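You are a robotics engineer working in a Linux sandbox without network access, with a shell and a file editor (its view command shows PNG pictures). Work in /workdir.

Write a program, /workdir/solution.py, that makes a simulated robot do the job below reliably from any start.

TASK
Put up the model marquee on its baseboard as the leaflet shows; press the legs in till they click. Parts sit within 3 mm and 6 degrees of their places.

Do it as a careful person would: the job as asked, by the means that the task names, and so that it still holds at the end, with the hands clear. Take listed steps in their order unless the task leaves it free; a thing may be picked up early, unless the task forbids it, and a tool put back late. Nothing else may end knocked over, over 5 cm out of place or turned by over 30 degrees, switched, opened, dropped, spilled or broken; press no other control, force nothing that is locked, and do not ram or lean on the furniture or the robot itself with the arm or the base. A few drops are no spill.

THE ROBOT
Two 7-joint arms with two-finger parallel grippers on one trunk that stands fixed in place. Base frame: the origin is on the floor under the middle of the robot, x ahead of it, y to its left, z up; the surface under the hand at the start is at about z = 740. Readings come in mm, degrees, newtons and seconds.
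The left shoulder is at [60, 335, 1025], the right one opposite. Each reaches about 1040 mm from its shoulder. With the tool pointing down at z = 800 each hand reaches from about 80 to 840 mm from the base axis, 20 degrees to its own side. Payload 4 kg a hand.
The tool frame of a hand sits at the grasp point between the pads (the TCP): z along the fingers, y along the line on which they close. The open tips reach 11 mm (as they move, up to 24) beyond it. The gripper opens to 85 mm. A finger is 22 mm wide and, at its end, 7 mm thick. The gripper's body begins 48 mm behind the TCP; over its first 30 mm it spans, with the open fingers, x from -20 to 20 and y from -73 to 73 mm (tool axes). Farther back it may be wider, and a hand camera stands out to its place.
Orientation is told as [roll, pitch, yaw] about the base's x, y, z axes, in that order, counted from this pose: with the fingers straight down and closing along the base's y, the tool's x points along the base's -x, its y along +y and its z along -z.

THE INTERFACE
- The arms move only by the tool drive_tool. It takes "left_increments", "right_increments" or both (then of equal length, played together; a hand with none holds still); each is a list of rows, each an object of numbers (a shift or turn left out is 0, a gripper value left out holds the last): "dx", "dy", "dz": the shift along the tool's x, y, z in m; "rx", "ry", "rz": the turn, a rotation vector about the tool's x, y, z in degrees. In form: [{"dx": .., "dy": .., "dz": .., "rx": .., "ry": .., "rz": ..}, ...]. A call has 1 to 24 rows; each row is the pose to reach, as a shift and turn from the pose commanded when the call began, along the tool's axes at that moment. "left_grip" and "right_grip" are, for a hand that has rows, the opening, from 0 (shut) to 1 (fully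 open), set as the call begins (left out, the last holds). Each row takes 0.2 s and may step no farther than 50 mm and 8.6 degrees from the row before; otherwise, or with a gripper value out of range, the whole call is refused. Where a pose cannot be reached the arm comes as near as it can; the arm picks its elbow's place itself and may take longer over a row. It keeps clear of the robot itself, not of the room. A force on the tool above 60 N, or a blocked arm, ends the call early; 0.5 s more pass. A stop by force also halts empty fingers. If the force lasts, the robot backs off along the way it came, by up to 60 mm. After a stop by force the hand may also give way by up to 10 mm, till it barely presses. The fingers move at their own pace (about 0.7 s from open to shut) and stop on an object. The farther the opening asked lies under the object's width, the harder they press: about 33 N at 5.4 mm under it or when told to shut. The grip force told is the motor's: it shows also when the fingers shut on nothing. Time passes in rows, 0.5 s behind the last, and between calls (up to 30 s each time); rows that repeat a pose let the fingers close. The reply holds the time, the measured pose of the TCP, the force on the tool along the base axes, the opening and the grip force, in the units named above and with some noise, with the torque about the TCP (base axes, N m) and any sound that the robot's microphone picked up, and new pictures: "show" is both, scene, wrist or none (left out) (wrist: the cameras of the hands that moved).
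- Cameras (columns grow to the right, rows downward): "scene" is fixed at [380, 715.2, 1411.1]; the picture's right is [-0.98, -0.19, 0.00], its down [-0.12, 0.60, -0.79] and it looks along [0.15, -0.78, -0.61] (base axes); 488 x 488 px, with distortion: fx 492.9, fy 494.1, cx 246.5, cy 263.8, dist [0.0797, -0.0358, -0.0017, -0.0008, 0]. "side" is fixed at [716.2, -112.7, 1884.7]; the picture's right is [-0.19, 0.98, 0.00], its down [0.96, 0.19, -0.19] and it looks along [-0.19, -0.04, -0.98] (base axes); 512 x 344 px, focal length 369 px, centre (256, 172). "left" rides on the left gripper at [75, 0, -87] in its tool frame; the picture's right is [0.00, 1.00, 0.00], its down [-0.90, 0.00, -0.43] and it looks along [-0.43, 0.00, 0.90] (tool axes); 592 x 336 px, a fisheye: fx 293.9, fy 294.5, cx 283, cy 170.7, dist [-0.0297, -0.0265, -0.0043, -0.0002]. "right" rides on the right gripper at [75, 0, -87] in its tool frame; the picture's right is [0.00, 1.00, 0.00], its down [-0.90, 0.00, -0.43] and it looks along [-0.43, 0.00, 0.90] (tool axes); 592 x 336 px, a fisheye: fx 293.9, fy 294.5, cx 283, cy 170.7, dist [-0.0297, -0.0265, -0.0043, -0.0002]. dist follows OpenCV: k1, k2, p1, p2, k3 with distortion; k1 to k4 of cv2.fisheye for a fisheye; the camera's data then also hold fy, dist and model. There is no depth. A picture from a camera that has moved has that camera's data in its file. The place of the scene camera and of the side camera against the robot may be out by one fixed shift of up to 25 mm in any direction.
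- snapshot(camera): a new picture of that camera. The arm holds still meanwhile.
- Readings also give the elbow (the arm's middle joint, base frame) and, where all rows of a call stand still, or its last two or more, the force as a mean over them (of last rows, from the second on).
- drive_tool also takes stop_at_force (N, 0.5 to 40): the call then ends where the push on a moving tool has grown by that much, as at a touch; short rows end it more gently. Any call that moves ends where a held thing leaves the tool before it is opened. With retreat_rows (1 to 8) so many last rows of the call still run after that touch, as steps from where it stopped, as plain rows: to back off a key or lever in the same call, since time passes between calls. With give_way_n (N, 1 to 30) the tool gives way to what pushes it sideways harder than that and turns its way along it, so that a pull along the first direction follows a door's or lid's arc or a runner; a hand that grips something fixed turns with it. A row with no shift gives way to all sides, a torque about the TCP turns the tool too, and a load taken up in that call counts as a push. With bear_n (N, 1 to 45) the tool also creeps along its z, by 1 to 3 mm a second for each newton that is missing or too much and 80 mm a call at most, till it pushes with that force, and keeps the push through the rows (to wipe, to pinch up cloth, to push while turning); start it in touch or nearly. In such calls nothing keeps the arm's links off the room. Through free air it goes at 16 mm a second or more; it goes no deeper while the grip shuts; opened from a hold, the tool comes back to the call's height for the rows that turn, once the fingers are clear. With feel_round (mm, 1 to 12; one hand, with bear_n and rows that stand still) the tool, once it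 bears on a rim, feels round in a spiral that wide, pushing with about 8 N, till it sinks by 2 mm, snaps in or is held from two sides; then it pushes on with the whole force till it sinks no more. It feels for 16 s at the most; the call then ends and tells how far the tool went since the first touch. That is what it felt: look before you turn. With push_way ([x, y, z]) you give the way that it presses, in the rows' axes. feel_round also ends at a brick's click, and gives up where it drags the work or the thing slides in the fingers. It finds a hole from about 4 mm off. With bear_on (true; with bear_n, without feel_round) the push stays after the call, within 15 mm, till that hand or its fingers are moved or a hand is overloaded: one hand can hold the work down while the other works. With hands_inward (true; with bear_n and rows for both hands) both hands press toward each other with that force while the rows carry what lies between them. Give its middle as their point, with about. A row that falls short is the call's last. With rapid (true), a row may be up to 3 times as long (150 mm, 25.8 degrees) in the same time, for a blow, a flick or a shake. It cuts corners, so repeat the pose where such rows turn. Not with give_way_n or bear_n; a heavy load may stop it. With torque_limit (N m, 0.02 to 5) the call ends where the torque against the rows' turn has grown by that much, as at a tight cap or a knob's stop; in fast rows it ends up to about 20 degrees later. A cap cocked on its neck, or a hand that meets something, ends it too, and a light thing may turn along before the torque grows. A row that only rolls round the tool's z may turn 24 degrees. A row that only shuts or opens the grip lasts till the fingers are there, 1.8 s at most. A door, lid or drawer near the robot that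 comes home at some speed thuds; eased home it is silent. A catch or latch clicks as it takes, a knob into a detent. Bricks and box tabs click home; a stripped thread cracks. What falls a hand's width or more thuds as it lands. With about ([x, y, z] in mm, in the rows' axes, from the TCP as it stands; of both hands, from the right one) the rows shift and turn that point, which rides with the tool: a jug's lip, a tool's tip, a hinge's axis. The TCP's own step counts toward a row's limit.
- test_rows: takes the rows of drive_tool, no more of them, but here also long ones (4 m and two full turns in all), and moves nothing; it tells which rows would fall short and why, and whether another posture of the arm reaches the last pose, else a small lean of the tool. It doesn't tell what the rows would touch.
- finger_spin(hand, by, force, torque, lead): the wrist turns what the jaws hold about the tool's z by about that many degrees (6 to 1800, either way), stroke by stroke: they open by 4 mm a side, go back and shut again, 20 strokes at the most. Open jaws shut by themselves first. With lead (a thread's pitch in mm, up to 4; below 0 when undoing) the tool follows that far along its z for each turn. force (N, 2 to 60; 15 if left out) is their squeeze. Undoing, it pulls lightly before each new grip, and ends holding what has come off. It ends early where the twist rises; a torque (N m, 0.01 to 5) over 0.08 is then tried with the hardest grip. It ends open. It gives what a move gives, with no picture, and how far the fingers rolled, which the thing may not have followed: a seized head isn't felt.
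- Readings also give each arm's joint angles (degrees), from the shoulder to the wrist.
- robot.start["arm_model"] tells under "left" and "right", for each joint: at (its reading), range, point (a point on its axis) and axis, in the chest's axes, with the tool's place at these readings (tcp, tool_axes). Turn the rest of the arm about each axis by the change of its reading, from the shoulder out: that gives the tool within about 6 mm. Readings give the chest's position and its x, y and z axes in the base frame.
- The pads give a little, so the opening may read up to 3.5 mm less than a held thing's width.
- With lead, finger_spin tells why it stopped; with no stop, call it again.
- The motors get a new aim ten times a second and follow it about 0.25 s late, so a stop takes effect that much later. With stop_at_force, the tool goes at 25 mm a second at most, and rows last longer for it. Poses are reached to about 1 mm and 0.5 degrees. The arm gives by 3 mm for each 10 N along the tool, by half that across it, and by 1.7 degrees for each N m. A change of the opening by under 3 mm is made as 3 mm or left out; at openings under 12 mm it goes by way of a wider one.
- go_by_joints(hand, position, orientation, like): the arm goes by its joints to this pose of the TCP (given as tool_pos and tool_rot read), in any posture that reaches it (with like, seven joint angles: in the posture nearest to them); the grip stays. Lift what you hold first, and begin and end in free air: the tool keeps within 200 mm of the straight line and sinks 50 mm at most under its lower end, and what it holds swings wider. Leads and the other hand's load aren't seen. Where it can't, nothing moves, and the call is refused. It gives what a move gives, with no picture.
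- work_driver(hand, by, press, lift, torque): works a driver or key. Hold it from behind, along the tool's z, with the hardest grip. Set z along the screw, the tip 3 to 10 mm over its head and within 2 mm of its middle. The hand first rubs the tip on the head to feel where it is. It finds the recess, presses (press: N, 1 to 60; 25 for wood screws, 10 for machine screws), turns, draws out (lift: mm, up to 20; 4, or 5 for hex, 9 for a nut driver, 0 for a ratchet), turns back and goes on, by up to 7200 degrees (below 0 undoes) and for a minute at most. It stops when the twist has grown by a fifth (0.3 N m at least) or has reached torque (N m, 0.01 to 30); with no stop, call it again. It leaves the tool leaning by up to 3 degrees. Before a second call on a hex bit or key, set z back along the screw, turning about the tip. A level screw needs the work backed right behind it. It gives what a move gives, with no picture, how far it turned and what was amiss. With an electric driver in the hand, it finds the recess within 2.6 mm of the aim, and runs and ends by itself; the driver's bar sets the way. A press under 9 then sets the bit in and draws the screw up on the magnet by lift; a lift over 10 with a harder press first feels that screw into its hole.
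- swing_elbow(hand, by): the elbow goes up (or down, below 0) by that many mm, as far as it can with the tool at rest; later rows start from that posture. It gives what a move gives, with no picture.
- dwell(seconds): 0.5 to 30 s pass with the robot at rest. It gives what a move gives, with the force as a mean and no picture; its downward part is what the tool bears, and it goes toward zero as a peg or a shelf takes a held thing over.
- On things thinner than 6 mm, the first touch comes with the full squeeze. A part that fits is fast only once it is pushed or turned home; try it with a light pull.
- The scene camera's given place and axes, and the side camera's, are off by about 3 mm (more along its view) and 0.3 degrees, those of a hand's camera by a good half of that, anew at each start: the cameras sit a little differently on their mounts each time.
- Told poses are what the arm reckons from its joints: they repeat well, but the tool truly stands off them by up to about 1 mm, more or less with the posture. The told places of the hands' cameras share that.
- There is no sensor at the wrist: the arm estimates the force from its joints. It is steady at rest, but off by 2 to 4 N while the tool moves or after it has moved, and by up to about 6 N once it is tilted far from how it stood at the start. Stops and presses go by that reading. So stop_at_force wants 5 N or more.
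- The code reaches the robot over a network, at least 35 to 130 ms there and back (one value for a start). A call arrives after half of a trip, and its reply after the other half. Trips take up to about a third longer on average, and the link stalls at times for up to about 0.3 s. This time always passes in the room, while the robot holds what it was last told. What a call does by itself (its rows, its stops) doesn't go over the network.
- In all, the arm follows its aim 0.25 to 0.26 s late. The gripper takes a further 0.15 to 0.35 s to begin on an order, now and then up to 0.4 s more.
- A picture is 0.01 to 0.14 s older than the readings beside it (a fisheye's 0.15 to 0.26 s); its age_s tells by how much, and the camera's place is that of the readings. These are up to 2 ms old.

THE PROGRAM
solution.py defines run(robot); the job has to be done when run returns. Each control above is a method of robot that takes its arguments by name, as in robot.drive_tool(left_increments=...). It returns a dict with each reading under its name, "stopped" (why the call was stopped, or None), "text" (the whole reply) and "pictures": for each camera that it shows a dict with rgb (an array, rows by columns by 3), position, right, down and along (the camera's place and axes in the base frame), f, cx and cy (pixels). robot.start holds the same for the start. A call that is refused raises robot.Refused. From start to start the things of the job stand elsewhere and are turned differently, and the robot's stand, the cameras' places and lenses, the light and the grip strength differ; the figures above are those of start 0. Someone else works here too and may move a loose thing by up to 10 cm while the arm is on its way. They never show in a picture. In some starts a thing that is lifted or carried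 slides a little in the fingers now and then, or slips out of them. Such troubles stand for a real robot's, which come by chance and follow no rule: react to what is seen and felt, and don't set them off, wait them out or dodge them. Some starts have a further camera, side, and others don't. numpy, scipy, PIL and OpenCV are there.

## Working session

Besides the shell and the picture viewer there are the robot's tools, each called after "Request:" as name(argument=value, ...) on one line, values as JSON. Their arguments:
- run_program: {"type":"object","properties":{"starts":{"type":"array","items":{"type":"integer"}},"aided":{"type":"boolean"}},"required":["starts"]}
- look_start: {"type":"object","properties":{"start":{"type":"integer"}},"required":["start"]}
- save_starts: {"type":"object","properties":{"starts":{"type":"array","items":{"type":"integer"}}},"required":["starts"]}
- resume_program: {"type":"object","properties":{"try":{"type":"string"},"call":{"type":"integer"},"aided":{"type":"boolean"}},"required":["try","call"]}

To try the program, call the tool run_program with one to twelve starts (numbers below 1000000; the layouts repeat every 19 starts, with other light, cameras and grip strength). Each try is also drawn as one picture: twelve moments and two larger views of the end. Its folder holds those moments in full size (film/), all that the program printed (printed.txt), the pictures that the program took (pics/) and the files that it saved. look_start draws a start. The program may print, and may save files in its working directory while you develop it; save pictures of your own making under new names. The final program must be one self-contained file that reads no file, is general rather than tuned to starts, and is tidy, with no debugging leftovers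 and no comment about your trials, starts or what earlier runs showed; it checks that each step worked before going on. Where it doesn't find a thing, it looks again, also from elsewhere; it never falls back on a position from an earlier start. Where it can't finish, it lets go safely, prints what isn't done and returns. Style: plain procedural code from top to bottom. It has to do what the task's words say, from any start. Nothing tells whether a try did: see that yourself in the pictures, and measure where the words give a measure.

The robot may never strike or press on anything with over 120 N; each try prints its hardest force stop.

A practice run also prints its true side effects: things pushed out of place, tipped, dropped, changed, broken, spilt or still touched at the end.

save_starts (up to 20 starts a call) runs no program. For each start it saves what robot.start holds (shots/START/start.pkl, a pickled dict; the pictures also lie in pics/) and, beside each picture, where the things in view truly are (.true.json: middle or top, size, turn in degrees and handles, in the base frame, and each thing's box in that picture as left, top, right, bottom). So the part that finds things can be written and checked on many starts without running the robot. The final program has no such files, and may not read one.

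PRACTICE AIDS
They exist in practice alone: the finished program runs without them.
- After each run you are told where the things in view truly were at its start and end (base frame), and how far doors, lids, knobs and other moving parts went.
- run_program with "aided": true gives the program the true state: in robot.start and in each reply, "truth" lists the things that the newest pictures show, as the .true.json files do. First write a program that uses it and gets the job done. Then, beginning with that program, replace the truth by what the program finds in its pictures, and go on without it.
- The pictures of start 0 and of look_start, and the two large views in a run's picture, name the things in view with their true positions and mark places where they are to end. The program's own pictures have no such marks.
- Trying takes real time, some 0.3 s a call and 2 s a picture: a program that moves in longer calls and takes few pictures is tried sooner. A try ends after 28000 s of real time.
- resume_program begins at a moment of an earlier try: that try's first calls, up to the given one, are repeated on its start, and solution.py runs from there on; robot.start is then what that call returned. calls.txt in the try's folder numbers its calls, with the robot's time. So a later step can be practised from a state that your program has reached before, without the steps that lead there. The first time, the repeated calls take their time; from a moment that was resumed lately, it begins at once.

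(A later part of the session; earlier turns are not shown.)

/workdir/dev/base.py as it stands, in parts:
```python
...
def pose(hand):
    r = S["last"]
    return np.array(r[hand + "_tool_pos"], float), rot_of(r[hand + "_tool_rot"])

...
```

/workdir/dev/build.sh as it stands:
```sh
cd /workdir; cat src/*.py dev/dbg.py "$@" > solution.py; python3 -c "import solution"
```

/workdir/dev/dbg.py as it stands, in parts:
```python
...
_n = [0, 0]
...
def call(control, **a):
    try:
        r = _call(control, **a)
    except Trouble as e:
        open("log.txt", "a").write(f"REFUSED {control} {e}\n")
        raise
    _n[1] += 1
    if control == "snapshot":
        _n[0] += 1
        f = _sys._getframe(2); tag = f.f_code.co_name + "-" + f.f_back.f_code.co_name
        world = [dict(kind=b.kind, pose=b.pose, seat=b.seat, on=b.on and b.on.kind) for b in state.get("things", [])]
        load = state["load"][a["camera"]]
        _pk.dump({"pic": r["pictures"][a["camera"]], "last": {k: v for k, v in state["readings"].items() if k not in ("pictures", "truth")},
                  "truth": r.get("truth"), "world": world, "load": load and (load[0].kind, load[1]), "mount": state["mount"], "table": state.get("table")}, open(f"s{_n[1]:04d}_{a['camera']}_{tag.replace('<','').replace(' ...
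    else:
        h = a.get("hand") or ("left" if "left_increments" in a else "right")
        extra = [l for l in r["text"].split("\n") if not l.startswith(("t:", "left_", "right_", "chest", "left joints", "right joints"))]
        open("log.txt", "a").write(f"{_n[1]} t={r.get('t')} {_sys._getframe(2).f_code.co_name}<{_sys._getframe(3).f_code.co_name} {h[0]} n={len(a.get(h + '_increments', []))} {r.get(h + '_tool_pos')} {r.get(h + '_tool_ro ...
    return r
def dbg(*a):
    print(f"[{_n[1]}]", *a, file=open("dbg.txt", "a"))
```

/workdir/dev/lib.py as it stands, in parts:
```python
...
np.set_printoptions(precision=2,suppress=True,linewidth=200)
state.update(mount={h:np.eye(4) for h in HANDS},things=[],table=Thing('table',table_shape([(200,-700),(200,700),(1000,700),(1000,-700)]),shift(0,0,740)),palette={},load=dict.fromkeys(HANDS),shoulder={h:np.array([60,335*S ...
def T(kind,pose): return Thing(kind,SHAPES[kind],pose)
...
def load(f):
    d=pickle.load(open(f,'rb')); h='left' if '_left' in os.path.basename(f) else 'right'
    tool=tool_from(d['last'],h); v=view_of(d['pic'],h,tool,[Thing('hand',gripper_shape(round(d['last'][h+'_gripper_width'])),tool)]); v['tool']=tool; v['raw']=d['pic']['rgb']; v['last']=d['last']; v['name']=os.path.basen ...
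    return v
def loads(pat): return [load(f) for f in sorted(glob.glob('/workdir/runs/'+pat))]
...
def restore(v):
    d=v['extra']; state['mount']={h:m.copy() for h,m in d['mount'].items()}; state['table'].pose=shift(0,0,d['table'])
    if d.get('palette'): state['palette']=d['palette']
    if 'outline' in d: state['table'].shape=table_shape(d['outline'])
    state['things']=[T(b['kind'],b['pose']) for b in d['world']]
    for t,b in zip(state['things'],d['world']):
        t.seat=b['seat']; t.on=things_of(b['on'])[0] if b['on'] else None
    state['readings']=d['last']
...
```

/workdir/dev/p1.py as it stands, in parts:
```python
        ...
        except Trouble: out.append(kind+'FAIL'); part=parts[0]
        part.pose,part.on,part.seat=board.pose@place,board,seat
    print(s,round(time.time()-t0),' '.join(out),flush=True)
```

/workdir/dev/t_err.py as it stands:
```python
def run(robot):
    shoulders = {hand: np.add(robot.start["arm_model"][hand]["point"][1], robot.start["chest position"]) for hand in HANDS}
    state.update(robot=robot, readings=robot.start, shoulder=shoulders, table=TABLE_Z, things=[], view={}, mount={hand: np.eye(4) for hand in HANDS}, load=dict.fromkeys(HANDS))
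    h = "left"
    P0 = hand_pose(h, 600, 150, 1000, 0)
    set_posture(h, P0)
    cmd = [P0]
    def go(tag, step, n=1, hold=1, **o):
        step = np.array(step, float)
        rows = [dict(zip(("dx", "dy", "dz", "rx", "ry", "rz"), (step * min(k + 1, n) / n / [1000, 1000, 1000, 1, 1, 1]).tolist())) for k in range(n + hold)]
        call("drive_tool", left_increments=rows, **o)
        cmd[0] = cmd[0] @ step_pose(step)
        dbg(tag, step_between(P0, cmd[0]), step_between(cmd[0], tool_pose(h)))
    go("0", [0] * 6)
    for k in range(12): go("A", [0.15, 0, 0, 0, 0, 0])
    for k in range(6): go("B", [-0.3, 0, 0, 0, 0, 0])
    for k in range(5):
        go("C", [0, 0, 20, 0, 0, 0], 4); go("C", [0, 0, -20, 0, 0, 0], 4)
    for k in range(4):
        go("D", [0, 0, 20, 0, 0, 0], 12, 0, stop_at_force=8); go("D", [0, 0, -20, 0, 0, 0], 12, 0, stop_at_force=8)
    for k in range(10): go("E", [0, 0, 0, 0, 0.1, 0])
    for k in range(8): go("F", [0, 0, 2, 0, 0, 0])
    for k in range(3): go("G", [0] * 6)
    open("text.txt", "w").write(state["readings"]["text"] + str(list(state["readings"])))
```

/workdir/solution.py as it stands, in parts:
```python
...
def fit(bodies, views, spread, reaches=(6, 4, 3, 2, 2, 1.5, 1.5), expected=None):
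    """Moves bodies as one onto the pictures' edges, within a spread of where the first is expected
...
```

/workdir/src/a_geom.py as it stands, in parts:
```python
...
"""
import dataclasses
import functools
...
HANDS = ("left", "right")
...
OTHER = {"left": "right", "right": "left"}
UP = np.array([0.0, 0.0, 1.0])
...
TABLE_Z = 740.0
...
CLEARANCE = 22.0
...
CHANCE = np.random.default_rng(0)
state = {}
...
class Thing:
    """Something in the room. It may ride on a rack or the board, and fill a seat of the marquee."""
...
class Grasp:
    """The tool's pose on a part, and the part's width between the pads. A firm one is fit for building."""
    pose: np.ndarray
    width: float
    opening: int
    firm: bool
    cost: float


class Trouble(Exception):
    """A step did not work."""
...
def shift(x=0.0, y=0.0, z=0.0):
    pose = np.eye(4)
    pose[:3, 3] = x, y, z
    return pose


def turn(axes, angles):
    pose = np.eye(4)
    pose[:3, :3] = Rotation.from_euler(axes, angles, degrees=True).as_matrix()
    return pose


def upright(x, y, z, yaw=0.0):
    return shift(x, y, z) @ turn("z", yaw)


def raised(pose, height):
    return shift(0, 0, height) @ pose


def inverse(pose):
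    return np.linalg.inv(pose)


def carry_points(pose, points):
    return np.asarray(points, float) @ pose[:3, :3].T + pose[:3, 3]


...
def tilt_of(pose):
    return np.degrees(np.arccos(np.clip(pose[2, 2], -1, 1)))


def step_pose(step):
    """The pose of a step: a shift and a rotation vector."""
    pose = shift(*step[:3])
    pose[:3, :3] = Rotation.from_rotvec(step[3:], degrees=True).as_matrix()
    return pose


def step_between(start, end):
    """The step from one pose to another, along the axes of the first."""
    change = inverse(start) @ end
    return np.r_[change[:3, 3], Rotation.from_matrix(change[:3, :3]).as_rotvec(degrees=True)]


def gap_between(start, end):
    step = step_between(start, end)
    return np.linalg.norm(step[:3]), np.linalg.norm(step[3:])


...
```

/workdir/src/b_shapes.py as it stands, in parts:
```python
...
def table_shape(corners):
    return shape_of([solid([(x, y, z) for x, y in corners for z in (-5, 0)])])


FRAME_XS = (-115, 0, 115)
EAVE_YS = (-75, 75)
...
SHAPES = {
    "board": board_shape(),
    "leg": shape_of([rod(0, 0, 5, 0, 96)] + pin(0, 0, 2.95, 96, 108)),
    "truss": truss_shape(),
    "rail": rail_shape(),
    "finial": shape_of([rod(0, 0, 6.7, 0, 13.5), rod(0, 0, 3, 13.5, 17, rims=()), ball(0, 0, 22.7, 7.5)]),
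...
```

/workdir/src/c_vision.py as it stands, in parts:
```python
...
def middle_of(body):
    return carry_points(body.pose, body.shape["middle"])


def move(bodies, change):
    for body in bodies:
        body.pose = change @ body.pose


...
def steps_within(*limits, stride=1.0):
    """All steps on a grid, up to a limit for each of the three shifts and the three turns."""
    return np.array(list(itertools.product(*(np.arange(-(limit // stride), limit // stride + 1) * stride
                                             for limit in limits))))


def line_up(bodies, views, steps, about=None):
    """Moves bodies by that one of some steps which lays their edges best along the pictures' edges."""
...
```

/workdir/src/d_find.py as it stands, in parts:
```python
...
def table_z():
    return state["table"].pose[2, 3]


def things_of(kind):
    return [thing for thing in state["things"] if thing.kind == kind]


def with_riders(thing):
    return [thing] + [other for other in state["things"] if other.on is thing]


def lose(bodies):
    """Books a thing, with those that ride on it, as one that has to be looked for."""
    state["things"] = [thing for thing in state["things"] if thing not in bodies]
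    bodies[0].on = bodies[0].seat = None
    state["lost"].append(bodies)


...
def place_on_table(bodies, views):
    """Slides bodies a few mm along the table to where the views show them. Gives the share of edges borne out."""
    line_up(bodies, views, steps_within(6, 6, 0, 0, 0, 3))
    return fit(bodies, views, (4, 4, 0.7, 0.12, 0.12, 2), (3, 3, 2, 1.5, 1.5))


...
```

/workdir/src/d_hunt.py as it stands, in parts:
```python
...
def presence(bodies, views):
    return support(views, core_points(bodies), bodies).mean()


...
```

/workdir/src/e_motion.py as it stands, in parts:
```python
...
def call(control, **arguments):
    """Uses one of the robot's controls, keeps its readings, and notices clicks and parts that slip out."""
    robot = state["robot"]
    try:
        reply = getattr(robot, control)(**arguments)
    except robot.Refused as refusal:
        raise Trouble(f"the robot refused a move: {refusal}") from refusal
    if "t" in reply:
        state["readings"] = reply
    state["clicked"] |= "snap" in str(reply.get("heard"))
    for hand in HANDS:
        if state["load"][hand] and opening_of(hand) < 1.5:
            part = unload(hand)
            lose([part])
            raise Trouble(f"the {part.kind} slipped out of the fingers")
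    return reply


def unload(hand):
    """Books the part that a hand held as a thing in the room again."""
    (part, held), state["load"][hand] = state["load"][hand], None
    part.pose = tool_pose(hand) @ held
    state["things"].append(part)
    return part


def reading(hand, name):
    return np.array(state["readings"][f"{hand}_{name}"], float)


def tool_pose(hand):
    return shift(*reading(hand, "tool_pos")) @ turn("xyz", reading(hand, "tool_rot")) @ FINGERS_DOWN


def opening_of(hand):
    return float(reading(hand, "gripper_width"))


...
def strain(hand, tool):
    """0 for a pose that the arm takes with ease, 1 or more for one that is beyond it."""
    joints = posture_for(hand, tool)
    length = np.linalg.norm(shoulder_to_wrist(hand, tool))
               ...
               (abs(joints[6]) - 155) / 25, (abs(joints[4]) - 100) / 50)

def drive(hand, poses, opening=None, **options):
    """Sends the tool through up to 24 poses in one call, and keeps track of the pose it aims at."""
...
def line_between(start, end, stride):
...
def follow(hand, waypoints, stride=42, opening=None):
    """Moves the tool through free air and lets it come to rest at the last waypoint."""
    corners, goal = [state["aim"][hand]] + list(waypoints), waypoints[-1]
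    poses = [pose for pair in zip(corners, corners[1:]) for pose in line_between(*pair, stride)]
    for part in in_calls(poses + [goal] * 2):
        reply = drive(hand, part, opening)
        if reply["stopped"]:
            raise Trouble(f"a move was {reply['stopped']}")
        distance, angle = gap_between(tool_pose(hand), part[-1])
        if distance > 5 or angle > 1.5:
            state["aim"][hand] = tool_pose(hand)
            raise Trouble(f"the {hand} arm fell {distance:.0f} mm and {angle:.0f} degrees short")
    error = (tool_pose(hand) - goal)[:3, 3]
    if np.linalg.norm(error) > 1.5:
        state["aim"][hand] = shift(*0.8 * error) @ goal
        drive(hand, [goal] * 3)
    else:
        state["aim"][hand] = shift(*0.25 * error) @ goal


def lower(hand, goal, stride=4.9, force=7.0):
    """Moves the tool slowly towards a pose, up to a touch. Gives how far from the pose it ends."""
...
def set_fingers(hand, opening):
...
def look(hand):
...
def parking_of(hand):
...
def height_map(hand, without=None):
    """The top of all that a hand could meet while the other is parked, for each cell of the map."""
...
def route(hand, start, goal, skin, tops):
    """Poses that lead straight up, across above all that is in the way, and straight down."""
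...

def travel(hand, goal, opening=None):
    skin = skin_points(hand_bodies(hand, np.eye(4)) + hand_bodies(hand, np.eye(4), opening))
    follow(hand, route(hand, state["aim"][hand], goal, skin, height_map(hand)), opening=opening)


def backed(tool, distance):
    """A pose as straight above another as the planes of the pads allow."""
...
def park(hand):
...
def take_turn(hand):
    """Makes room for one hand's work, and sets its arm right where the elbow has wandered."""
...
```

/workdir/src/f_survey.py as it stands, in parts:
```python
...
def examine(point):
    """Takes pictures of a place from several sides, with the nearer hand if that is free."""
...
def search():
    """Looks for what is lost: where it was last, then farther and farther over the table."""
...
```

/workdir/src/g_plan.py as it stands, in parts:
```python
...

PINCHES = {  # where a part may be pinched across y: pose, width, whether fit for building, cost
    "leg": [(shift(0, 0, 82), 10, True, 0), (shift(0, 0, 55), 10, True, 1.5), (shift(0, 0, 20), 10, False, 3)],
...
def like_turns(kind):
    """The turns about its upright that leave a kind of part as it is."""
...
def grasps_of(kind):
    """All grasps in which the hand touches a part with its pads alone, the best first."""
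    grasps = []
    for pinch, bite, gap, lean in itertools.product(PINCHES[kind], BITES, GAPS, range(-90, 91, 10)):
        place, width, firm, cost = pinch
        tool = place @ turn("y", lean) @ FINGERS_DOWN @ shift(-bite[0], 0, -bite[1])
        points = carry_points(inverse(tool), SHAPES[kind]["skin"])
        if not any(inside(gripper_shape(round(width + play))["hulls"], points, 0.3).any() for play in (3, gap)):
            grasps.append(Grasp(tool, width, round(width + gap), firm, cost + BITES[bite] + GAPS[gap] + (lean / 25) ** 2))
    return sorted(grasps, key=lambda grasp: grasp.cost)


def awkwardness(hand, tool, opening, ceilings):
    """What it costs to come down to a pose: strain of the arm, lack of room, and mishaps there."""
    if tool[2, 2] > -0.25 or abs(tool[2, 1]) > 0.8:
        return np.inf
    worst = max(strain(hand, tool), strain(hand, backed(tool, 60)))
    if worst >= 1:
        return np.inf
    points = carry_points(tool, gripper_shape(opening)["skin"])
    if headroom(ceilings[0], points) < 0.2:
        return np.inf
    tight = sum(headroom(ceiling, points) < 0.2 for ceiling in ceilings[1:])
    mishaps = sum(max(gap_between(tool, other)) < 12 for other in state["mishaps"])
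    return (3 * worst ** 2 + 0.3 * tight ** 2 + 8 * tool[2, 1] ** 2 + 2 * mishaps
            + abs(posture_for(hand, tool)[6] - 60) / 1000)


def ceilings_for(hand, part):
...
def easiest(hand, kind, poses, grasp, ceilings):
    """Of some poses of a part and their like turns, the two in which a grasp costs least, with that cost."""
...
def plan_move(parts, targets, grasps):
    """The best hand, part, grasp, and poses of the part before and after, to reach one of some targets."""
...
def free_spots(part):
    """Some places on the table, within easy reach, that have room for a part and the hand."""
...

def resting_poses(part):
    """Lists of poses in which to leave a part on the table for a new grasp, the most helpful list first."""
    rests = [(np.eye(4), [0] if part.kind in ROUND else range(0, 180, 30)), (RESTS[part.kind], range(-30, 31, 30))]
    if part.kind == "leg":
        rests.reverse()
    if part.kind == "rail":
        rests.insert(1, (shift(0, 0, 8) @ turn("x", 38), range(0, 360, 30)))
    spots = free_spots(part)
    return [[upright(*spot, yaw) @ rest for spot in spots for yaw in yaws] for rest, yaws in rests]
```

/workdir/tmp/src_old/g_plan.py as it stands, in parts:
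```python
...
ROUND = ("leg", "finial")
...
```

```bash
cd /workdir && python3 - <<'E'
p='src/g_plan.py'; s=open(p).read()
a=s.index('PINCHES ='); b=s.index('BITES =')
s=s[:a]+'''PINCHES = {  # where a part may be pinched across y: the pose, the width there, what it is good for, its cost
    "leg": [(shift(0, 0, 82), 10, "building", 0), (shift(0, 0, 55), 10, "building", 1.5),
            (shift(0, 0, 20), 10, "moving", 3), (shift(0, 0, 104.3), 6, "pressing", 4)],
    "truss": [(shift(0, 0, 52), 12, "building", 0), (shift(-35, 0, 37.5), 12, "building", 2.5),
              (shift(35, 0, 37.5), 12, "building", 3), (upright(0, 0, 74, 90), 4.5, "moving", 3)],
    "rail": [(shift(x, 0, 5), 13, "building", cost) for x, cost in ((-40, 0), (40, 0.5), (-90, 2), (90, 2.5))]
    + [(shift(x, 0, 5) @ turn("x", roll), 10, "moving", 3) for x in (-100, -70, 15, 70, 100) for roll in (-90, 90)],
    "finial": [(shift(0, 0, 22.7), 15, "building", 0)],
    "bay": [(shift(0, 0, 75), 14, "building", 0)],
}
'''+s[b:]
s=s.replace("place, width, firm, cost","place, width, use, cost").replace("round(width + gap), firm,","round(width + gap), use,")
a=s.index('def resting_poses')
s=s[:a]+'''def resting_poses(part):
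    """Lists of poses in which to leave a part for a new grasp, the most helpful list first."""
    spots = free_spots(part)
    standing = [upright(*spot, yaw) for spot in spots for yaw in range(0, 180, 180 if part.kind in ROUND else 30)]
    lying = [upright(*spot, yaw) @ RESTS[part.kind] for spot in spots for yaw in (-30, 0, 30)]
    if part.kind == "rail":
        tipping = [rack.pose @ upright(0, 0, 34, yaw) @ turn("x", 38)
                   for rack in things_of("leg rack") for yaw in range(0, 360, 15)]
        return [standing, tipping, lying]
    return [lying, standing] if part.kind == "leg" and tilt_of(part.pose) > 20 else [standing, lying]


'''
open(p,'w').write(s)
p='src/a_geom.py'; s=open(p).read()
s=s.replace('''"""The tool's pose on a part, and the part's width between the pads. A firm one is fit for building."""''','''"""The tool's pose on a part, the part's width between the pads, and the opening to come and go with."""''').replace("firm: bool","use: str").replace("import dataclasses","import collections\nimport dataclasses")
open(p,'w').write(s)
p='src/e_motion.py'; s=open(p).read()
s=s.replace('''    follow(hand, route(hand, state["aim"][hand], goal, skin, height_map(hand)), opening=opening)
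''','''    way = route(hand, state["aim"][hand], goal, skin, height_map(hand))
    if opening and opening > opening_of(hand) + 10 and gap_between(way[0], state["aim"][hand])[0] > CLEARANCE:
        follow(hand, way[:1])
    follow(hand, way, opening=opening)
''').replace('''def travel(hand, goal, opening=None):
''','''def travel(hand, goal, opening=None):
    """Takes a hand to a pose above everything else. The fingers open only once they are clear."""
''').replace('''        if reply["stopped"]:
            raise Trouble(f"a move was {reply['stopped']}")
        distance, angle = gap_between(tool_pose(hand), part[-1])
        if distance > 5 or angle > 1.5:
            state["aim"][hand] = tool_pose(hand)
            raise Trouble(f"the {hand} arm fell {distance:.0f} mm and {angle:.0f} degrees short")
''','''        distance, angle = gap_between(tool_pose(hand), part[-1])
        if reply["stopped"] or distance > 5 or angle > 1.5:
            state["aim"][hand] = tool_pose(hand)
            state["mishaps"].append(goal)
            raise Trouble(f"the {hand} hand did not get where it was sent ({reply['stopped'] or 'it fell short'})")
''')
open(p,'w').write(s)
p='src/g_plan.py'; s=open(p).read()
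s=s.replace('''sum(max(gap_between(tool, other)) < 12 for other in state["mishaps"])''','''sum(np.less(gap_between(tool, other), (130, 12)).all() for other in state["mishaps"])''')
open(p,'w').write(s)
E
cat > src/h_job.py <<'E'
# ---------------------------------------------------------------- handling the parts

ENTRY = {"leg": 16, "truss": 12, "rail": 22, "finial": 12, "bay": 35}  # how far above its seat a part can first touch


def locate(thing, view):
    """Measures where a thing is, along with its rack or what it carries. What is gone is booked as lost."""
    bodies = with_riders(thing.on or thing)
    before = bodies[0].pose
    share = place_on_table(bodies, [view])
    dbg("locate", bodies[0].kind, round(share, 2), round(presence(bodies, [view]), 2), round(presence([thing], [view]), 2), step_between(before, bodies[0].pose))
    if share < (0.25 if len(bodies) > 1 else 0.12) or presence(bodies, [view]) < UNSEEN:
        move(bodies, before @ inverse(bodies[0].pose))
        lose(bodies)
    elif thing.on and presence([thing], [view]) < ABSENT:
        lose([thing])
    if thing not in state["things"]:
        raise Trouble(f"the {thing.kind} is not where it was")


def grip(hand, part, grasp):
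    """Closes the fingers on a part, and gives its pose in the tool frame."""
    goal = part.pose @ grasp.pose
    above = backed(goal, max(60, table_z() + 150 - goal[2, 3]))
    take_turn(hand)
    travel(hand, above if strain(hand, above) < 0.9 else backed(goal, 60), grasp.opening)
    locate(part, look(hand))
    if gap_between(goal, part.pose @ grasp.pose)[0] > 2:
        follow(hand, [backed(part.pose @ grasp.pose, 60)])
    if lower(hand, part.pose @ grasp.pose) > 3:
        state["mishaps"].append(goal)
        give_up_on(hand, part, f"the fingers met something on their way to the {part.kind}")
    before = part.pose
    share = fit([part], [look(hand)], (1, 1, 0.1, 0.1, 0.1, 1), (4, 3, 2, 2))
    dbg("close", round(share, 2), step_between(before @ grasp.pose, part.pose @ grasp.pose))
    if max(gap_between(tool_pose(hand), part.pose @ grasp.pose)) > 1.5:
        lower(hand, part.pose @ grasp.pose)
    error = step_between(tool_pose(hand), part.pose @ grasp.pose)
    set_fingers(hand, 0)
    dbg("width", opening_of(hand))
    if not -3.5 < opening_of(hand) - grasp.width < 2:
        set_fingers(hand, grasp.opening)
        state["mishaps"].append(goal)
        give_up_on(hand, part, f"the fingers did not get the {part.kind}")
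    return step_pose(error * (1, 0, 1, 0, 1, 0)) @ inverse(grasp.pose)


def withdraw(hand, distance=55):
    follow(hand, [backed(state["aim"][hand], distance)], stride=11)


def give_up_on(hand, part, reason):
    withdraw(hand)
    lose([part])
    raise Trouble(reason)


def pick(hand, part, grasp):
    state["load"][hand] = part, grip(hand, part, grasp)
    state["things"].remove(part)
    part.on = None
    withdraw(hand, 40)


def check_load(hand, view):
    """Notes the new pose of a held part that has slid in the fingers."""
    part, held = state["load"][hand]
    tool, load = view["tool"], view["screens"][1]
    plain = fit([load], [view], [0.5] * 6, (3, 2, 2))
    pads = tool @ shift(0, 0, 12)
    pads[:3, 2] = (backed(tool, 1) - tool)[:3, 3]
    pads[:3, 0] = np.cross(pads[:3, 1], pads[:3, 2])
    load.pose = tool @ held
    line_up([load], [view], steps_within(2, 0, 16, 0, 8, 0) - (0, 0, 11, 0, 0, 0), pads)
    slid = fit([load], [view], (1, 0.5, 1, 0.5, 1, 0.5), (3, 2, 2), pads)
    slide = step_between(pads, load.pose @ inverse(tool @ held) @ pads) * (1, 0, 1, 0, 1, 0)
    dbg("load", round(plain, 2), round(slid, 2), slide[::2], opening_of(hand))
    if slid > 1.25 * plain + 0.08:
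        state["load"][hand] = part, inverse(tool) @ pads @ step_pose(slide) @ inverse(pads) @ tool @ held


def tool_for(hand, pose):
    """The tool's pose that gives the held part a pose."""
    return pose @ inverse(state["load"][hand][1])


def release(hand, opening):
    unload(hand)
    set_fingers(hand, opening)
    withdraw(hand)


def set_down(hand, pose, opening):
    """Leaves the held part in a resting pose. It is looked for before it is used again."""
    part = state["load"][hand][0]
    travel(hand, raised(tool_for(hand, pose), 30))
    check_load(hand, look(hand))
    lower(hand, tool_for(hand, pose), stride=3)
    release(hand, opening)
    lose([part])


def put_aside(hand):
    """Frees a hand by leaving what it holds on a clear part of the table."""
    part, held = state["load"][hand]
    part.pose = tool_pose(hand) @ held
    grasp = Grasp(inverse(held), opening_of(hand), round(opening_of(hand) + 15), "moving", 0)
    take_turn(hand)
    for poses, height in itertools.product(resting_poses(part), (0, 5, 11)):
        ends = easiest(hand, part.kind, [raised(pose, height) for pose in poses], grasp, ceilings_for(hand, part))
        if ends:
            return set_down(hand, ends[0][1], grasp.opening)
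    raise Trouble(f"there is no place to leave the {part.kind}")


def insert(hand, board, place):
    """Lowers the held part into a place on the board, anew and a little aside where it does not go in."""
    kind = state["load"][hand][0].kind
    travel(hand, raised(tool_for(hand, board.pose @ place), ENTRY[kind] + 25))
    for nudge in (0, 0, 2, -2, 4, -4):
        view = look(hand)
        locate(board, view)
        check_load(hand, view)
        goal = tool_for(hand, board.pose @ place)
        goal = shift(*nudge * np.cross(goal[:3, 1], UP)) @ goal
        follow(hand, [raised(goal, ENTRY[kind] + 4)], stride=10)
        for force in (7, 12):
            short = lower(hand, raised(goal, -2), 2, force)
            dbg("short", round(short, 1), reading(hand, "wrist_force"), str(state["readings"]["stopped"])[:17])
            if short < 6:
                return goal
        check_load(hand, look(hand))
        if gap_between(tool_pose(hand), tool_for(hand, board.pose @ place))[0] < 4:
            return tool_pose(hand)
        follow(hand, [raised(goal, ENTRY[kind] + 25)], stride=8)
    raise Trouble(f"the {kind} does not go into its place")


def press(hand, goal, force):
    """Presses the leg in the fingers down till it clicks. Gives whether it is home."""
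    rest = reading(hand, "wrist_force")[2]
    for depth in (16, 24, 32, 40):
        if not state["clicked"] and tool_pose(hand)[2, 3] > goal[2, 3] - 7 and reading(hand, "wrist_force")[2] < force - 3:
            lower(hand, raised(goal, -depth), 2, np.clip(force - reading(hand, "wrist_force")[2], 6, 40))
            dbg("pressed", depth, round(tool_pose(hand)[2, 3] - goal[2, 3], 1), reading(hand, "wrist_force"), state["clicked"])
    home = state["clicked"] or reading(hand, "wrist_force")[2] - rest > 32
    drive(hand, line_between(state["aim"][hand], goal, 8))
    return home


# ---------------------------------------------------------------- the job

SEATS = ([("leg", shift(x, y, 18)) for y in EAVE_YS[::-1] for x in FRAME_XS]
         + [("truss", upright(x, 0, 113.7, 90)) for x in FRAME_XS[::-1]]
         + [("rail", shift(0, y, z)) for y, z in ((75, 135.7), (-75, 135.7), (0, 175.7))]
         + [("finial", shift(x, 0, 185.7)) for x in FRAME_XS]
         + [("bay", shift(x, 0, 125.3)) for x in (-57.5, 57.5)])


def misfit(part, target):
    """How far the part's worst corner is from where a pose has it."""
    corners = np.vstack(part.shape["corners"])
    return min(np.linalg.norm(carry_points(part.pose - target @ like, corners), axis=1).max()
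               for like in like_turns(part.kind))


def note_seats(board):
    """Books the parts that are seen in their seats. A leg counts only once it has been pressed home."""
    for seat, (kind, place) in enumerate(SEATS):
        for part in things_of(kind):
            if part.seat is None and misfit(part, board.pose @ place) < 4:
                if kind != "leg" or seat in state["pressed"]:
                    part.pose, part.on, part.seat = board.pose @ place, board, seat


def open_seats():
    return sorted(set(range(len(SEATS))) - {thing.seat for thing in state["things"]})


def check_seated(part, target, views, least):
    """Measures a part that should be at a pose, and books it as lost if it does not show there."""
    part.pose = target
    share = fit([part], views, [1] * 6)
    dbg("seated" + str(len(views)), part.kind, round(share, 2), round(presence([part], views), 2), round(misfit(part, target), 1))
    if share * presence([part], views) < least or misfit(part, target) > 4:
        lose([part])
    part.pose = target


def inspect(board, kinds):
    """Checks the built parts of some kinds from several sides."""
    parts = [part for part in with_riders(board) if part.kind in kinds]
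    views = examine(board.pose[:3, 3] + 120 * UP)
    place_on_table(with_riders(board), views)
    for part in parts:
        check_seated(part, part.pose, views, 0.6 * FOUND)


def build_in(hand, board, seat, place, opening):
    """Puts the held part into its seat, lets go and looks at it."""
    part = state["load"][hand][0]
    state["clicked"] = False
    state["pressed"].discard(seat)
    goal = insert(hand, board, place)
    if part.kind == "leg" and (state["clicked"] or tilt_of(goal) > 145 and press(hand, goal, 30)):
        state["pressed"].add(seat)
    release(hand, opening)
    check_seated(part, board.pose @ place, [look(hand)], 0.05)


def plan_for(parts, targets, *uses):
    return plan_move(parts, targets, [grasp for grasp in grasps_of(parts[0].kind) if grasp.use in uses])


def press_home(leg, seat):
    """Presses a leg that stands in its socket, with the fingers round its pin and on its shoulder."""
    plan = plan_for([leg], [leg.pose], "pressing")
    if not plan:
        raise Trouble("no hand can press the leg")
    hand, _, grasp, leg.pose, _ = plan
    grip(hand, leg, grasp)
    state["clicked"] = False
    if press(hand, state["aim"][hand], 45):
        state["pressed"].add(seat)
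    set_fingers(hand, grasp.opening)
    withdraw(hand)


def advance(board, seat):
    """Takes one step towards filling a seat: builds a part in, or leaves it where a better grasp is possible."""
    kind, place = SEATS[seat]
    target, loose = board.pose @ place, [part for part in things_of(kind) if part.seat is None]
    for part in loose:
        if kind == "leg" and misfit(part, target) < 9:
            return press_home(part, seat)
    in_the_way = [part for part in loose
                  if np.all(np.abs(carry_points(inverse(board.pose), middle_of(part))[:2]) < (165, 120))]
    for parts in filter(None, (in_the_way, loose)):
        direct = plan_for(parts, [target], "building")
        detours = (plan_for([part], poses, "building", "moving") for part in parts for poses in resting_poses(part))
        plan = direct or next(filter(None, detours), None)
        if plan:
            hand, part, grasp, part.pose, end = plan
            dbg("=====", seat, kind, hand, "direct" if direct else "detour", round(180 - tilt_of(grasp.pose)), grasp.pose[:3, 3], grasp.opening, round(grasp.cost, 1))
            pick(hand, part, grasp)
            if direct:
                return build_in(hand, board, seat, inverse(board.pose) @ end, grasp.opening)
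            return set_down(hand, end, grasp.opening)
    lose([min(loose, key=lambda _: CHANCE.random(), default=Thing(kind, SHAPES[kind], target))])
    raise Trouble(f"no {kind} is found within reach")


def build():
    """Fills the seats in the leaflet's order, and puts right what goes wrong on the way."""
    board, = things_of("board")
    tries = collections.Counter()
    while open_seats() and tries[open_seats()[0]] < 12:
        tries[open_seats()[0]] += 1
        try:
            if state["lost"]:
                search()
            if board not in state["things"]:
                return
            for hand in HANDS:
                if state["load"][hand]:
                    put_aside(hand)
            note_seats(board)
            for seat in open_seats()[:1] if not state["lost"] else []:
                advance(board, seat)
                note_seats(board)
                kind = SEATS[seat][0]
                if all(SEATS[other][0] != kind for other in open_seats()):
                    inspect(board, (kind, "finial"))
        except Trouble as trouble:
            dbg("TROUBLE", trouble)
            print(f"Trying again, as {trouble}.")


def clear_hands():
    """Puts down what the hands still hold, and moves them away from the work."""
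    for hand in HANDS:
        try:
            if state["load"][hand]:
                put_aside(hand)
        except Trouble:
            if state["load"][hand]:
                lower(hand, raised(state["aim"][hand], table_z() - tool_pose(hand)[2, 3]))
                release(hand, opening_of(hand) + 10)
        park(hand)


def run(robot):
    shoulders = {hand: np.add(robot.start["arm_model"][hand]["point"][1], robot.start["chest position"])
                 for hand in HANDS}
    state.update(robot=robot, readings=robot.start, shoulder=shoulders, table=Thing("table", {}, shift(0, 0, TABLE_Z)),
                 things=[], lost=[], mishaps=[], pressed=set(), clicked=False, aim={}, mount={},
                 load=dict.fromkeys(HANDS))
    for steps in ((take_stock, build), (clear_hands,)):
        try:
            for step in steps:
                step()
        except Trouble as trouble:
            print(f"Stopping, as {trouble}.")
    missing = collections.Counter(SEATS[seat][0] for seat in open_seats())
    if missing:
        print("Not done. Parts not in place: " + ", ".join(f"{kind} x {count}" for kind, count in missing.items()))
    else:
        print("The marquee is up.")
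E
python3 - <<'E'
p='/workdir/dev/dbg.py'; s=open(p).read()
s=s.replace('''"table": state.get("table")}''','''"table": table_z(), "outline": state["table"].shape and state["table"].shape["corners"][0][::2, :2], "lost": [[(b.kind, b.pose) for b in B] for B in state["lost"]]}''')
s=s.replace('''        _n[0] += 1
''','''        _n[0] += 1
        if "palettes" in state and not state.get("_saved"):
            state["_saved"] = True; _pk.dump(state["palettes"].astype(np.float32), open("palettes.pk", "wb"))
''')
s=s.replace('''open("log.txt", "a").write(f"REFUSED {control} {e}\\n")''','''_n[1] += "slipped" in str(e); r = state["readings"]
        open("log.txt", "a").write(f"{_n[1]} TROUBLE {control} {e} t={r.get('t')} {r.get('left_tool_pos')} {r.get('right_tool_pos')} {r['stopped']}\\n")''')
open(p,'w').write(s)
p='/workdir/dev/lib.py'; s=open(p).read()
s=s.replace("    if d.get('palette'): state['palette']=d['palette']\n    if 'outline' in d: state['table'].shape=table_shape(d['outline'])","    if os.path.exists(v['dir']+'/palettes.pk'): state['palettes']=pickle.load(open(v['dir']+'/palettes.pk','rb'))\n    if len(d.get('outline',())): state['table'].shape=table_shape(d['outline'])")
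s=s.replace("v['extra']=d\n","v['extra']=d; v['dir']=os.path.dirname(f)\n").replace("palette={},","lost=[],mishaps=[],aim=dict.fromkeys(HANDS),")
s+="\ndef dbg(*a): print(*a)\n"
open(p,'w').write(s)
p='/workdir/dev/p1.py'; s=open(p).read()
a=s.index("        try:"); b=s.index("        part.pose,part.on")
s=s[:a]+'''        plan=plan_for(parts,[board.pose@place],'building')
        if plan:
            hand,part,grasp,st,en=plan
            out.append(f"{kind[0]}{hand[0].upper()}{np.degrees(np.arcsin(grasp.pose[2,0])):.0f}/{grasp.cost-(np.degrees(np.arcsin(grasp.pose[2,0]))/25)**2:.1f}")
            state['readings'][hand+'_tool_pos']=[500,0,1000]; state['readings'][OTHER[hand]+'_tool_pos']=parking_of(OTHER[hand])[:3,3]
        else: out.append(kind+'FAIL'); part=parts[0]
'''+s[b:]
open(p,'w').write(s)
E
cd dev; export OMP_NUM_THREADS=1; (python3 p1.py 0 > ../tmp/a.txt 2>&1 & python3 p1.py 1 > ../tmp/b.txt 2>&1; wait); cat ../tmp/a.txt ../tmp/b.txt | sed 's#/-\?0.0##g'
```

```text
0 58 lL10 lL20 lR10 lR10 lR0 lR0 tL-30/0.3 tL-20 tL-10 rL-40/3.0 rL10/1.1 rR-10 fL10 fR20 fR10 bR30/0.3 bR20/0.6
2 24 lL0 lL10 lR0 lR0 lR0 lR0 tL-10 tL0 tL0 rL-10/1.1 rL0/1.1 rL0 fL0 fL10 fR10 bR0/0.3 bR0/0.3
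4 50 lR20 lR20 lR10 lR0 lR0 lR0 tR-30/0.3 tL-30/0.3 tL20 rR-20/2.0 rR0/1.1 rR-10 fR20 fR10 fR10 bR30/0.3 bR20/0.6
6 20 lL0 lR0 lR0 lR0 lR0 lR0 tR-10/0.3 tL-10 tL0 rR0/1.1 rR0/1.1 rR-10 fR10/0.3 fR0 fR10 bR0/0.3 bR0/0.3
8 53 lL20 lR20 lR20 lR10 lL10 lL20 tR-30/0.3 tL-30 tL-10 rL-40/3.0 rR0 rL20/0.8 fL10 fR20 fR20 bR40/0.6 bR30/0.3
10 34 lL10 lR10 lR10 lR0 lR10 lR10 tR-30 tL-10 tL0 rL20/2.5 rL10/1.1 rL-10 fL0 fR10 fR10 bR20/0.6 bR0/0.3
12 25 lL10 lR10 lR0 lR0 lR10 lR20 tR-40 tL-20 tL0 rR-10/1.1 rR0 rR-10 fR10 fR0 fR0 bR10/0.6 bR0/0.3
14 16 lL0 lL0 lR10 lL0 lL0 lL0 tL-20/0.3 tL0/0.3 tL0 rL0/1.1 rL0/1.1 rL0 fL0 fL0 fR10/0.3 bR0/0.3 bR0/0.3
16 18 lL0 lL10 lR10 lL0 lL0 lL0 tL-10 tL0/0.3 tL0 rL-10/1.1 rL0/1.1 rL-10 fL0 fL10 fR0/0.3 bR20/0.6 bR0/0.3
18 22 lL0 lL0 lL20 lL0 lL0 lL0 tL-10 tL0/0.3 tL0 rL0/1.1 rL0/1.1 rL0 fL0 fR10 fR-10 bR20/0.6 bR10/0.6
1 51 lL20 lR10 lR0 lR0 lR10 lR10 tR-30 tL-20 tL-10 rR-10/1.1 rR0/1.1 rR0 fR20 fR10 fR0 bR20/0.6 bR10/0.6
3 29 lL10 lL10 lR0 lR10 lR10 lL0 tL-20 tL-10 tL0 rR-10/1.1 rR0/1.1 rR-10 fL0 fL10 fR10 bR20/0.6 bR10/0.6
5 22 lL0 lL10 lR10 lR0 lR10 lL10 tL-10/0.3 tL0/0.3 tL0 rL-10/1.1 rL0/1.1 rL0 fL20 fR0 fR0 bR10/0.6 bR0/0.3
7 17 lL0 lL10 lR0 lR0 lR0 lR0 tR-20 tL0/0.3 tL0 rL-10/1.1 rL0/1.1 rL0 fL0/0.3 fR10/0.3 fR10 bR0/0.3 bR0/0.3
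9 40 lR20 lR10 lR10 lR0 lR0 lR0 tR-30 tR-30/0.3 tL-10 rR20/2.5 rR0/1.1 rR-10 fR10 fR10 fR0/0.3 bR10/0.6 bR0/0.3
11 20 lL0 lL10 lR0 lR0 lR0 lR0 tR-20 tL0/0.3 tL0 rL-10/1.1 rL-10 rL-10 fL0/0.3 fL0 fR-10/0.3 bR0/0.3 bR0/0.3
13 20 lL0 lL10 lR0 lR0 lR0 lR0 tR-10 tL0/0.3 tL0 rR0/1.1 rR0/1.1 rR0 fR10 fR10 fR-10 bR0/0.3 bR0/0.3
15 23 lL0 lL10 lR0 lR10 lR10 lR10 tR-20 tL0 tL0 rR0/1.1 rR0/1.1 rR0 fR10 fR0 fR0 bR10/0.6 bR0/0.3
17 22 lR10 lR10 lR0 lR0 lR0 lR10 tR-20/0.3 tR-20 tL-10 rR-10/1.1 rR0/1.1 rR0 fR10 fR0 fR0 bR0/0.3 bR0/0.3
```

```bash
cd /workdir && bash dev/build.sh && wc -l solution.py
```

```text
1638 solution.py
```

Request:
run_program(starts=[19,21,27,11], aided=true)

```text
start 19: the program ran to its end; ended at 1537 s after 466 calls; force stops 0; side effects: none; picture: runs/009_start19/film.png
truly, at the start (base frame, mm): model baseboard middle [654.0, -25.0, 757.0], turned -90.0 degrees; roof truss middle [717.0, 297.0, 792.0], turned -68.0 degrees; roof truss middle [737.0, 246.0, 792.0], turned -68.0 degrees; roof truss middle [758.0, 195.0, 792.0], turned -68.0 degrees; roof rail middle [430.0, -66.0, 760.0], turned -95.0 degrees; roof rail middle [463.0, -69.0, 760.0], turned -95.0 degrees; roof rail middle [496.0, -72.0, 760.0], turned -95.0 degrees; ball finial middle [381.0, -26.0, 755.0], turned 26.0 degrees; ball finial middle [451.0, -424.0, 755.0], turned -66.0 degrees; ball finial middle [531.0, -281.0, 755.0], turned 31.0 degrees; striped roof bay middle [655.0, -269.0, 780.0], turned -104.0 degrees; striped roof bay middle [741.0, -488.0, 780.0], turned -168.0 degrees; marquee leg middle [486.0, 228.0, 800.0], turned -94.0 degrees; marquee leg middle [483.0, 178.0, 800.0], turned -94.0 degrees; marquee leg middle [479.0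, 129.0, 800.0], turned -94.0 degrees; marquee leg middle [437.0, 232.0, 800.0], turned -94.0 degrees
truly, at the end (base frame, mm): model baseboard middle [654.0, -23.0, 757.0], turned -90.0 degrees; roof truss middle [717.0, 297.0, 792.0], turned -68.0 degrees; roof truss middle [737.0, 246.0, 792.0], turned -68.0 degrees; roof truss middle [758.0, 195.0, 792.0], turned -68.0 degrees; roof rail middle [430.0, -66.0, 760.0], turned -95.0 degrees; roof rail middle [463.0, -69.0, 760.0], turned -95.0 degrees; roof rail middle [496.0, -72.0, 760.0], turned -95.0 degrees; ball finial middle [381.0, -26.0, 755.0], turned 26.0 degrees; ball finial middle [451.0, -424.0, 755.0], turned -66.0 degrees; ball finial middle [531.0, -281.0, 755.0], turned 31.0 degrees; striped roof bay middle [655.0, -269.0, 780.0], turned -104.0 degrees; striped roof bay middle [741.0, -488.0, 780.0], turned -168.0 degrees; marquee leg middle [486.0, 228.0, 800.0], turned -94.0 degrees; marquee leg middle [730.0, 92.0, 812.0], turned -15.0 degrees; marquee leg middle [729.0, -138.0, 812.0], turned -172.0 degrees; marquee leg middle [437.0, 232.0, 800.0], turned -94.0 degrees
Trying again, as the left hand did not get where it was sent (it fell short).
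Trying again, as the leg is not where it was.
Trying again, as the right hand did not get where it was sent (it fell short).
Trying again, as the right hand did not get where it was sent (it fell short).
Trying again, as the right hand did not get where it was sent (it fell short).
Trying again, as the right hand did not get where it was sent (it fell short).
Trying again, as the right hand did not get where it was sent (it fell short).
Trying again, as the right hand did not get where it was sent (it fell short).
Trying again, as the right hand did not get where it was sent (it fell short).
Trying again, as the right hand did not get where it was sent (it fell short).
Trying again, as the right hand did not get where it was sent (it fell short).
Trying again, as the right hand did not get where it was sent (it fell short).
Trying again, as the right hand did not get where it was sent (it fell short).
Trying again, as the right hand did not get where it was sent (it fell short).
Trying again, as the right hand did not get where it was sent (it fell short).
Not done. Parts not in place: leg x 4, truss x 3, rail x 3, finial x 3, bay x 2

start 21: the program ran to its end; ended at 4458 s after 1389 calls; force stops 0; side effects: none; picture: runs/009_start21/film.png
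truly, at the start (base frame, mm): model baseboard middle [522.0, -40.0, 757.0], turned -94.0 degrees; roof truss middle [509.0, 321.0, 792.0], turned -86.0 degrees; roof truss middle [513.0, 266.0, 792.0], turned -86.0 degrees; roof truss middle [516.0, 211.0, 792.0], turned -86.0 degrees; roof rail middle [282.0, -56.0, 760.0], turned -83.0 degrees; roof rail middle [315.0, -52.0, 760.0], turned -83.0 degrees; roof rail middle [348.0, -48.0, 760.0], turned -83.0 degrees; ball finial middle [342.0, -316.0, 755.0], turned -161.0 degrees; ball finial middle [289.0, -254.0, 755.0], turned 59.0 degrees; ball finial middle [320.0, -497.0, 755.0], turned -73.0 degrees; striped roof bay middle [482.0, -291.0, 780.0], turned -103.0 degrees; striped roof bay middle [487.0, -499.0, 780.0], turned 26.0 degrees; marquee leg middle [313.0, 241.0, 800.0], turned -67.0 degrees; marquee leg middle [332.0, 195.0, 800.0], turned -67.0 degrees; marquee leg middle [352.0, 149.0, 800.0], turned -67.0 degrees; marquee leg middle [267.0, 222.0, 800.0], turned -67.0 degrees
truly, at the end (base frame, mm): model baseboard middle [520.0, -42.0, 757.0], turned -94.0 degrees; roof truss middle [509.0, 321.0, 792.0], turned -86.0 degrees; roof truss middle [513.0, 266.0, 792.0], turned -86.0 degrees; roof truss middle [516.0, 211.0, 792.0], turned -86.0 degrees; roof rail middle [282.0, -56.0, 760.0], turned -83.0 degrees; roof rail middle [315.0, -52.0, 760.0], turned -83.0 degrees; roof rail middle [348.0, -48.0, 760.0], turned -83.0 degrees; ball finial middle [342.0, -316.0, 755.0], turned -161.0 degrees; ball finial middle [289.0, -254.0, 755.0], turned 59.0 degrees; ball finial middle [320.0, -497.0, 755.0], turned -73.0 degrees; striped roof bay middle [446.0, -256.0, 780.0], turned -104.0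 degrees; striped roof bay middle [487.0, -499.0, 780.0], turned 26.0 degrees; marquee leg middle [453.0, 78.0, 812.0], turned -78.0 degrees; marquee leg middle [587.0, -161.0, 812.0], turned -108.0 degrees; marquee leg middle [595.0, -47.0, 812.0], turned -49.0 degrees; marquee leg middle [438.0, -152.0, 812.0], turned -93.0 degrees
Trying again, as no leg is found within reach.
Trying again, as the left hand did not get where it was sent (it fell short).
Trying again, as the left hand did not get where it was sent (it fell short).
Trying again, as no leg is found within reach.
Trying again, as the left hand did not get where it was sent (it fell short).
Trying again, as no leg is found within reach.
Trying again, as the left hand did not get where it was sent (it fell short).
Trying again, as no leg is found within reach.
Trying again, as the left hand did not get where it was sent (it fell short).
Trying again, as the left hand did not get where it was sent (it fell short).
Trying again, as the left hand did not get where it was sent (it fell short).
Not done. Parts not in place: leg x 5, truss x 3, rail x 3, finial x 3, bay x 2

start 27: the program ran to its end; ended at 3688 s after 1018 calls; force stops 0; side effects: none; picture: runs/009_start27/film.png
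truly, at the start (base frame, mm): model baseboard middle [684.0, -47.0, 757.0], turned -79.0 degrees; roof truss middle [639.0, 317.0, 792.0], turned -81.0 degrees; roof truss middle [647.0, 263.0, 792.0], turned -81.0 degrees; roof truss middle [656.0, 209.0, 792.0], turned -81.0 degrees; roof rail middle [456.0, -15.0, 760.0], turned -89.0 degrees; roof rail middle [489.0, -15.0, 760.0], turned -89.0 degrees; roof rail middle [522.0, -14.0, 760.0], turned -89.0 degrees; ball finial middle [815.0, -250.0, 755.0], turned 180.0 degrees; ball finial middle [423.0, -215.0, 755.0], turned -94.0 degrees; ball finial middle [650.0, -414.0, 755.0], turned 60.0 degrees; striped roof bay middle [635.0, -285.0, 780.0], turned -90.0 degrees; striped roof bay middle [534.0, -499.0, 780.0], turned 7.0 degrees; marquee leg middle [483.0, 288.0, 800.0], turned -101.0 degrees; marquee leg middle [474.0, 239.0, 800.0], turned -101.0 degrees; marquee leg middle [465.0, 190.0, 800.0], turned -101.0 degrees; marquee leg middle [434.0, 298.0, 800.0], turned -101.0 degrees
truly, at the end (base frame, mm): model baseboard middle [684.0, -47.0, 757.0], turned -79.0 degrees; roof truss middle [639.0, 317.0, 792.0], turned -81.0 degrees; roof truss middle [647.0, 263.0, 792.0], turned -81.0 degrees; roof truss middle [656.0, 209.0, 792.0], turned -81.0 degrees; roof rail middle [456.0, -15.0, 760.0], turned -89.0 degrees; roof rail middle [489.0, -15.0, 760.0], turned -89.0 degrees; roof rail middle [522.0, -14.0, 760.0], turned -89.0 degrees; ball finial middle [815.0, -250.0, 755.0], turned 180.0 degrees; ball finial middle [423.0, -215.0, 755.0], turned -94.0 degrees; ball finial middle [650.0, -414.0, 755.0], turned 60.0 degrees; striped roof bay middle [635.0, -285.0, 780.0], turned -90.0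 degrees; striped roof bay middle [534.0, -499.0, 780.0], turned 7.0 degrees; marquee leg middle [611.0, -62.0, 812.0], turned -95.0 degrees; marquee leg middle [758.0, -32.0, 812.0], turned 177.0 degrees; marquee leg middle [694.0, 57.0, 763.0], turned -99.0 degrees; marquee leg middle [588.0, 51.0, 812.0], turned -109.0 degrees
Trying again, as the leg slipped out of the fingers.
Trying again, as the right hand did not get where it was sent (it fell short).
Trying again, as no leg is found within reach.
Trying again, as no leg is found within reach.
Trying again, as no leg is found within reach.
Trying again, as no leg is found within reach.
Trying again, as no leg is found within reach.
Trying again, as no leg is found within reach.
Trying again, as no leg is found within reach.
Trying again, as no leg is found within reach.
Trying again, as no leg is found within reach.
Trying again, as no leg is found within reach.
Trying again, as no leg is found within reach.
Trying again, as no leg is found within reach.
Trying again, as no leg is found within reach.
Trying again, as no leg is found within reach.
Trying again, as no leg is found within reach.
Trying again, as no leg is found within reach.
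Trying again, as no leg is found within reach.
Not done. Parts not in place: leg x 5, truss x 3, rail x 3, finial x 3, bay x 2

start 11: the program ran to its end; ended at 5786 s after 1308 calls; force stops 1, the hardest at 60 N; side effects: none; picture: runs/009_start11/film.png
truly, at the start (base frame, mm): model baseboard middle [525.0, -50.0, 757.0], turned -89.0 degrees; roof truss middle [570.0, 283.0, 792.0], turned -112.0 degrees; roof truss middle [549.0, 232.0, 792.0], turned -112.0 degrees; roof truss middle [529.0, 181.0, 792.0], turned -112.0 degrees; roof rail middle [262.0, -64.0, 760.0], turned -93.0 degrees; roof rail middle [295.0, -65.0, 760.0], turned -93.0 degrees; roof rail middle [328.0, -67.0, 760.0], turned -93.0 degrees; ball finial middle [338.0, -269.0, 755.0], turned 3.0 degrees; ball finial middle [380.0, -52.0, 755.0], turned 127.0 degrees; ball finial middle [297.0, -272.0, 755.0], turned -15.0 degrees; striped roof bay middle [465.0, -300.0, 780.0], turned 76.0 degrees; striped roof bay middle [458.0, -549.0, 780.0], turned 143.0 degrees; marquee leg middle [328.0, 232.0, 800.0], turned -93.0 degrees; marquee leg middle [326.0, 182.0, 800.0], turned -93.0 degrees; marquee leg middle [324.0, 132.0, 800.0], turned -93.0 degrees; marquee leg middle [279.0, 234.0, 800.0], turned -93.0 degrees
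truly, at the end (base frame, mm): model baseboard middle [522.0, -62.0, 757.0], turned -87.0 degrees; roof truss middle [570.0, 283.0, 792.0], turned -112.0 degrees; roof truss middle [549.0, 232.0, 792.0], turned -112.0 degrees; roof truss middle [529.0, 181.0, 792.0], turned -112.0 degrees; roof rail middle [262.0, -64.0, 760.0], turned -93.0 degrees; roof rail middle [295.0, -65.0, 760.0], turned -93.0 degrees; roof rail middle [328.0, -67.0, 760.0], turned -93.0 degrees; ball finial middle [338.0, -269.0, 755.0], turned 3.0 degrees; ball finial middle [380.0, -52.0, 755.0], turned 127.0 degrees; ball finial middle [297.0, -272.0, 755.0], turned -15.0 degrees; striped roof bay middle [465.0, -300.0, 780.0], turned 76.0 degrees; striped roof bay middle [458.0, -549.0, 780.0], turned 143.0 degrees; marquee leg middle [633.0, -396.0, 794.0], turned -167.0 degrees; marquee leg middle [597.0, -58.0, 812.0], turned -74.0 degrees; marquee leg middle [591.0, 57.0, 812.0], turned -57.0 degrees; marquee leg middle [447.0, -65.0, 812.0], turned -120.0 degrees
Trying again, as the right hand did not get where it was sent (it fell short).
Trying again, as the right hand did not get where it was sent (stopped in row 3 (right hand): the force on the tool passed its limit at 60 N (the readings are from after the stop); the commanded pose is now the measured one).
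Trying again, as no leg is found within reach.
Trying again, as the left hand did not get where it was sent (it fell short).
Trying again, as the right hand did not get where it was sent (it fell short).
Trying again, as the right hand did not get where it was sent (it fell short).
Trying again, as the right hand did not get where it was sent (it fell short).
Trying again, as the right hand did not get where it was sent (it fell short).
Trying again, as the right hand did not get where it was sent (it fell short).
Trying again, as the right hand did not get where it was sent (it fell short).
Trying again, as the right hand did not get where it was sent (it fell short).
Trying again, as the right hand did not get where it was sent (it fell short).
Trying again, as the right hand did not get where it was sent (it fell short).
Trying again, as the right hand did not get where it was sent (it fell short).
Trying again, as the right hand did not get where it was sent (it fell short).
Not done. Parts not in place: leg x 5, truss x 3, rail x 3, finial x 3, bay x 2
```

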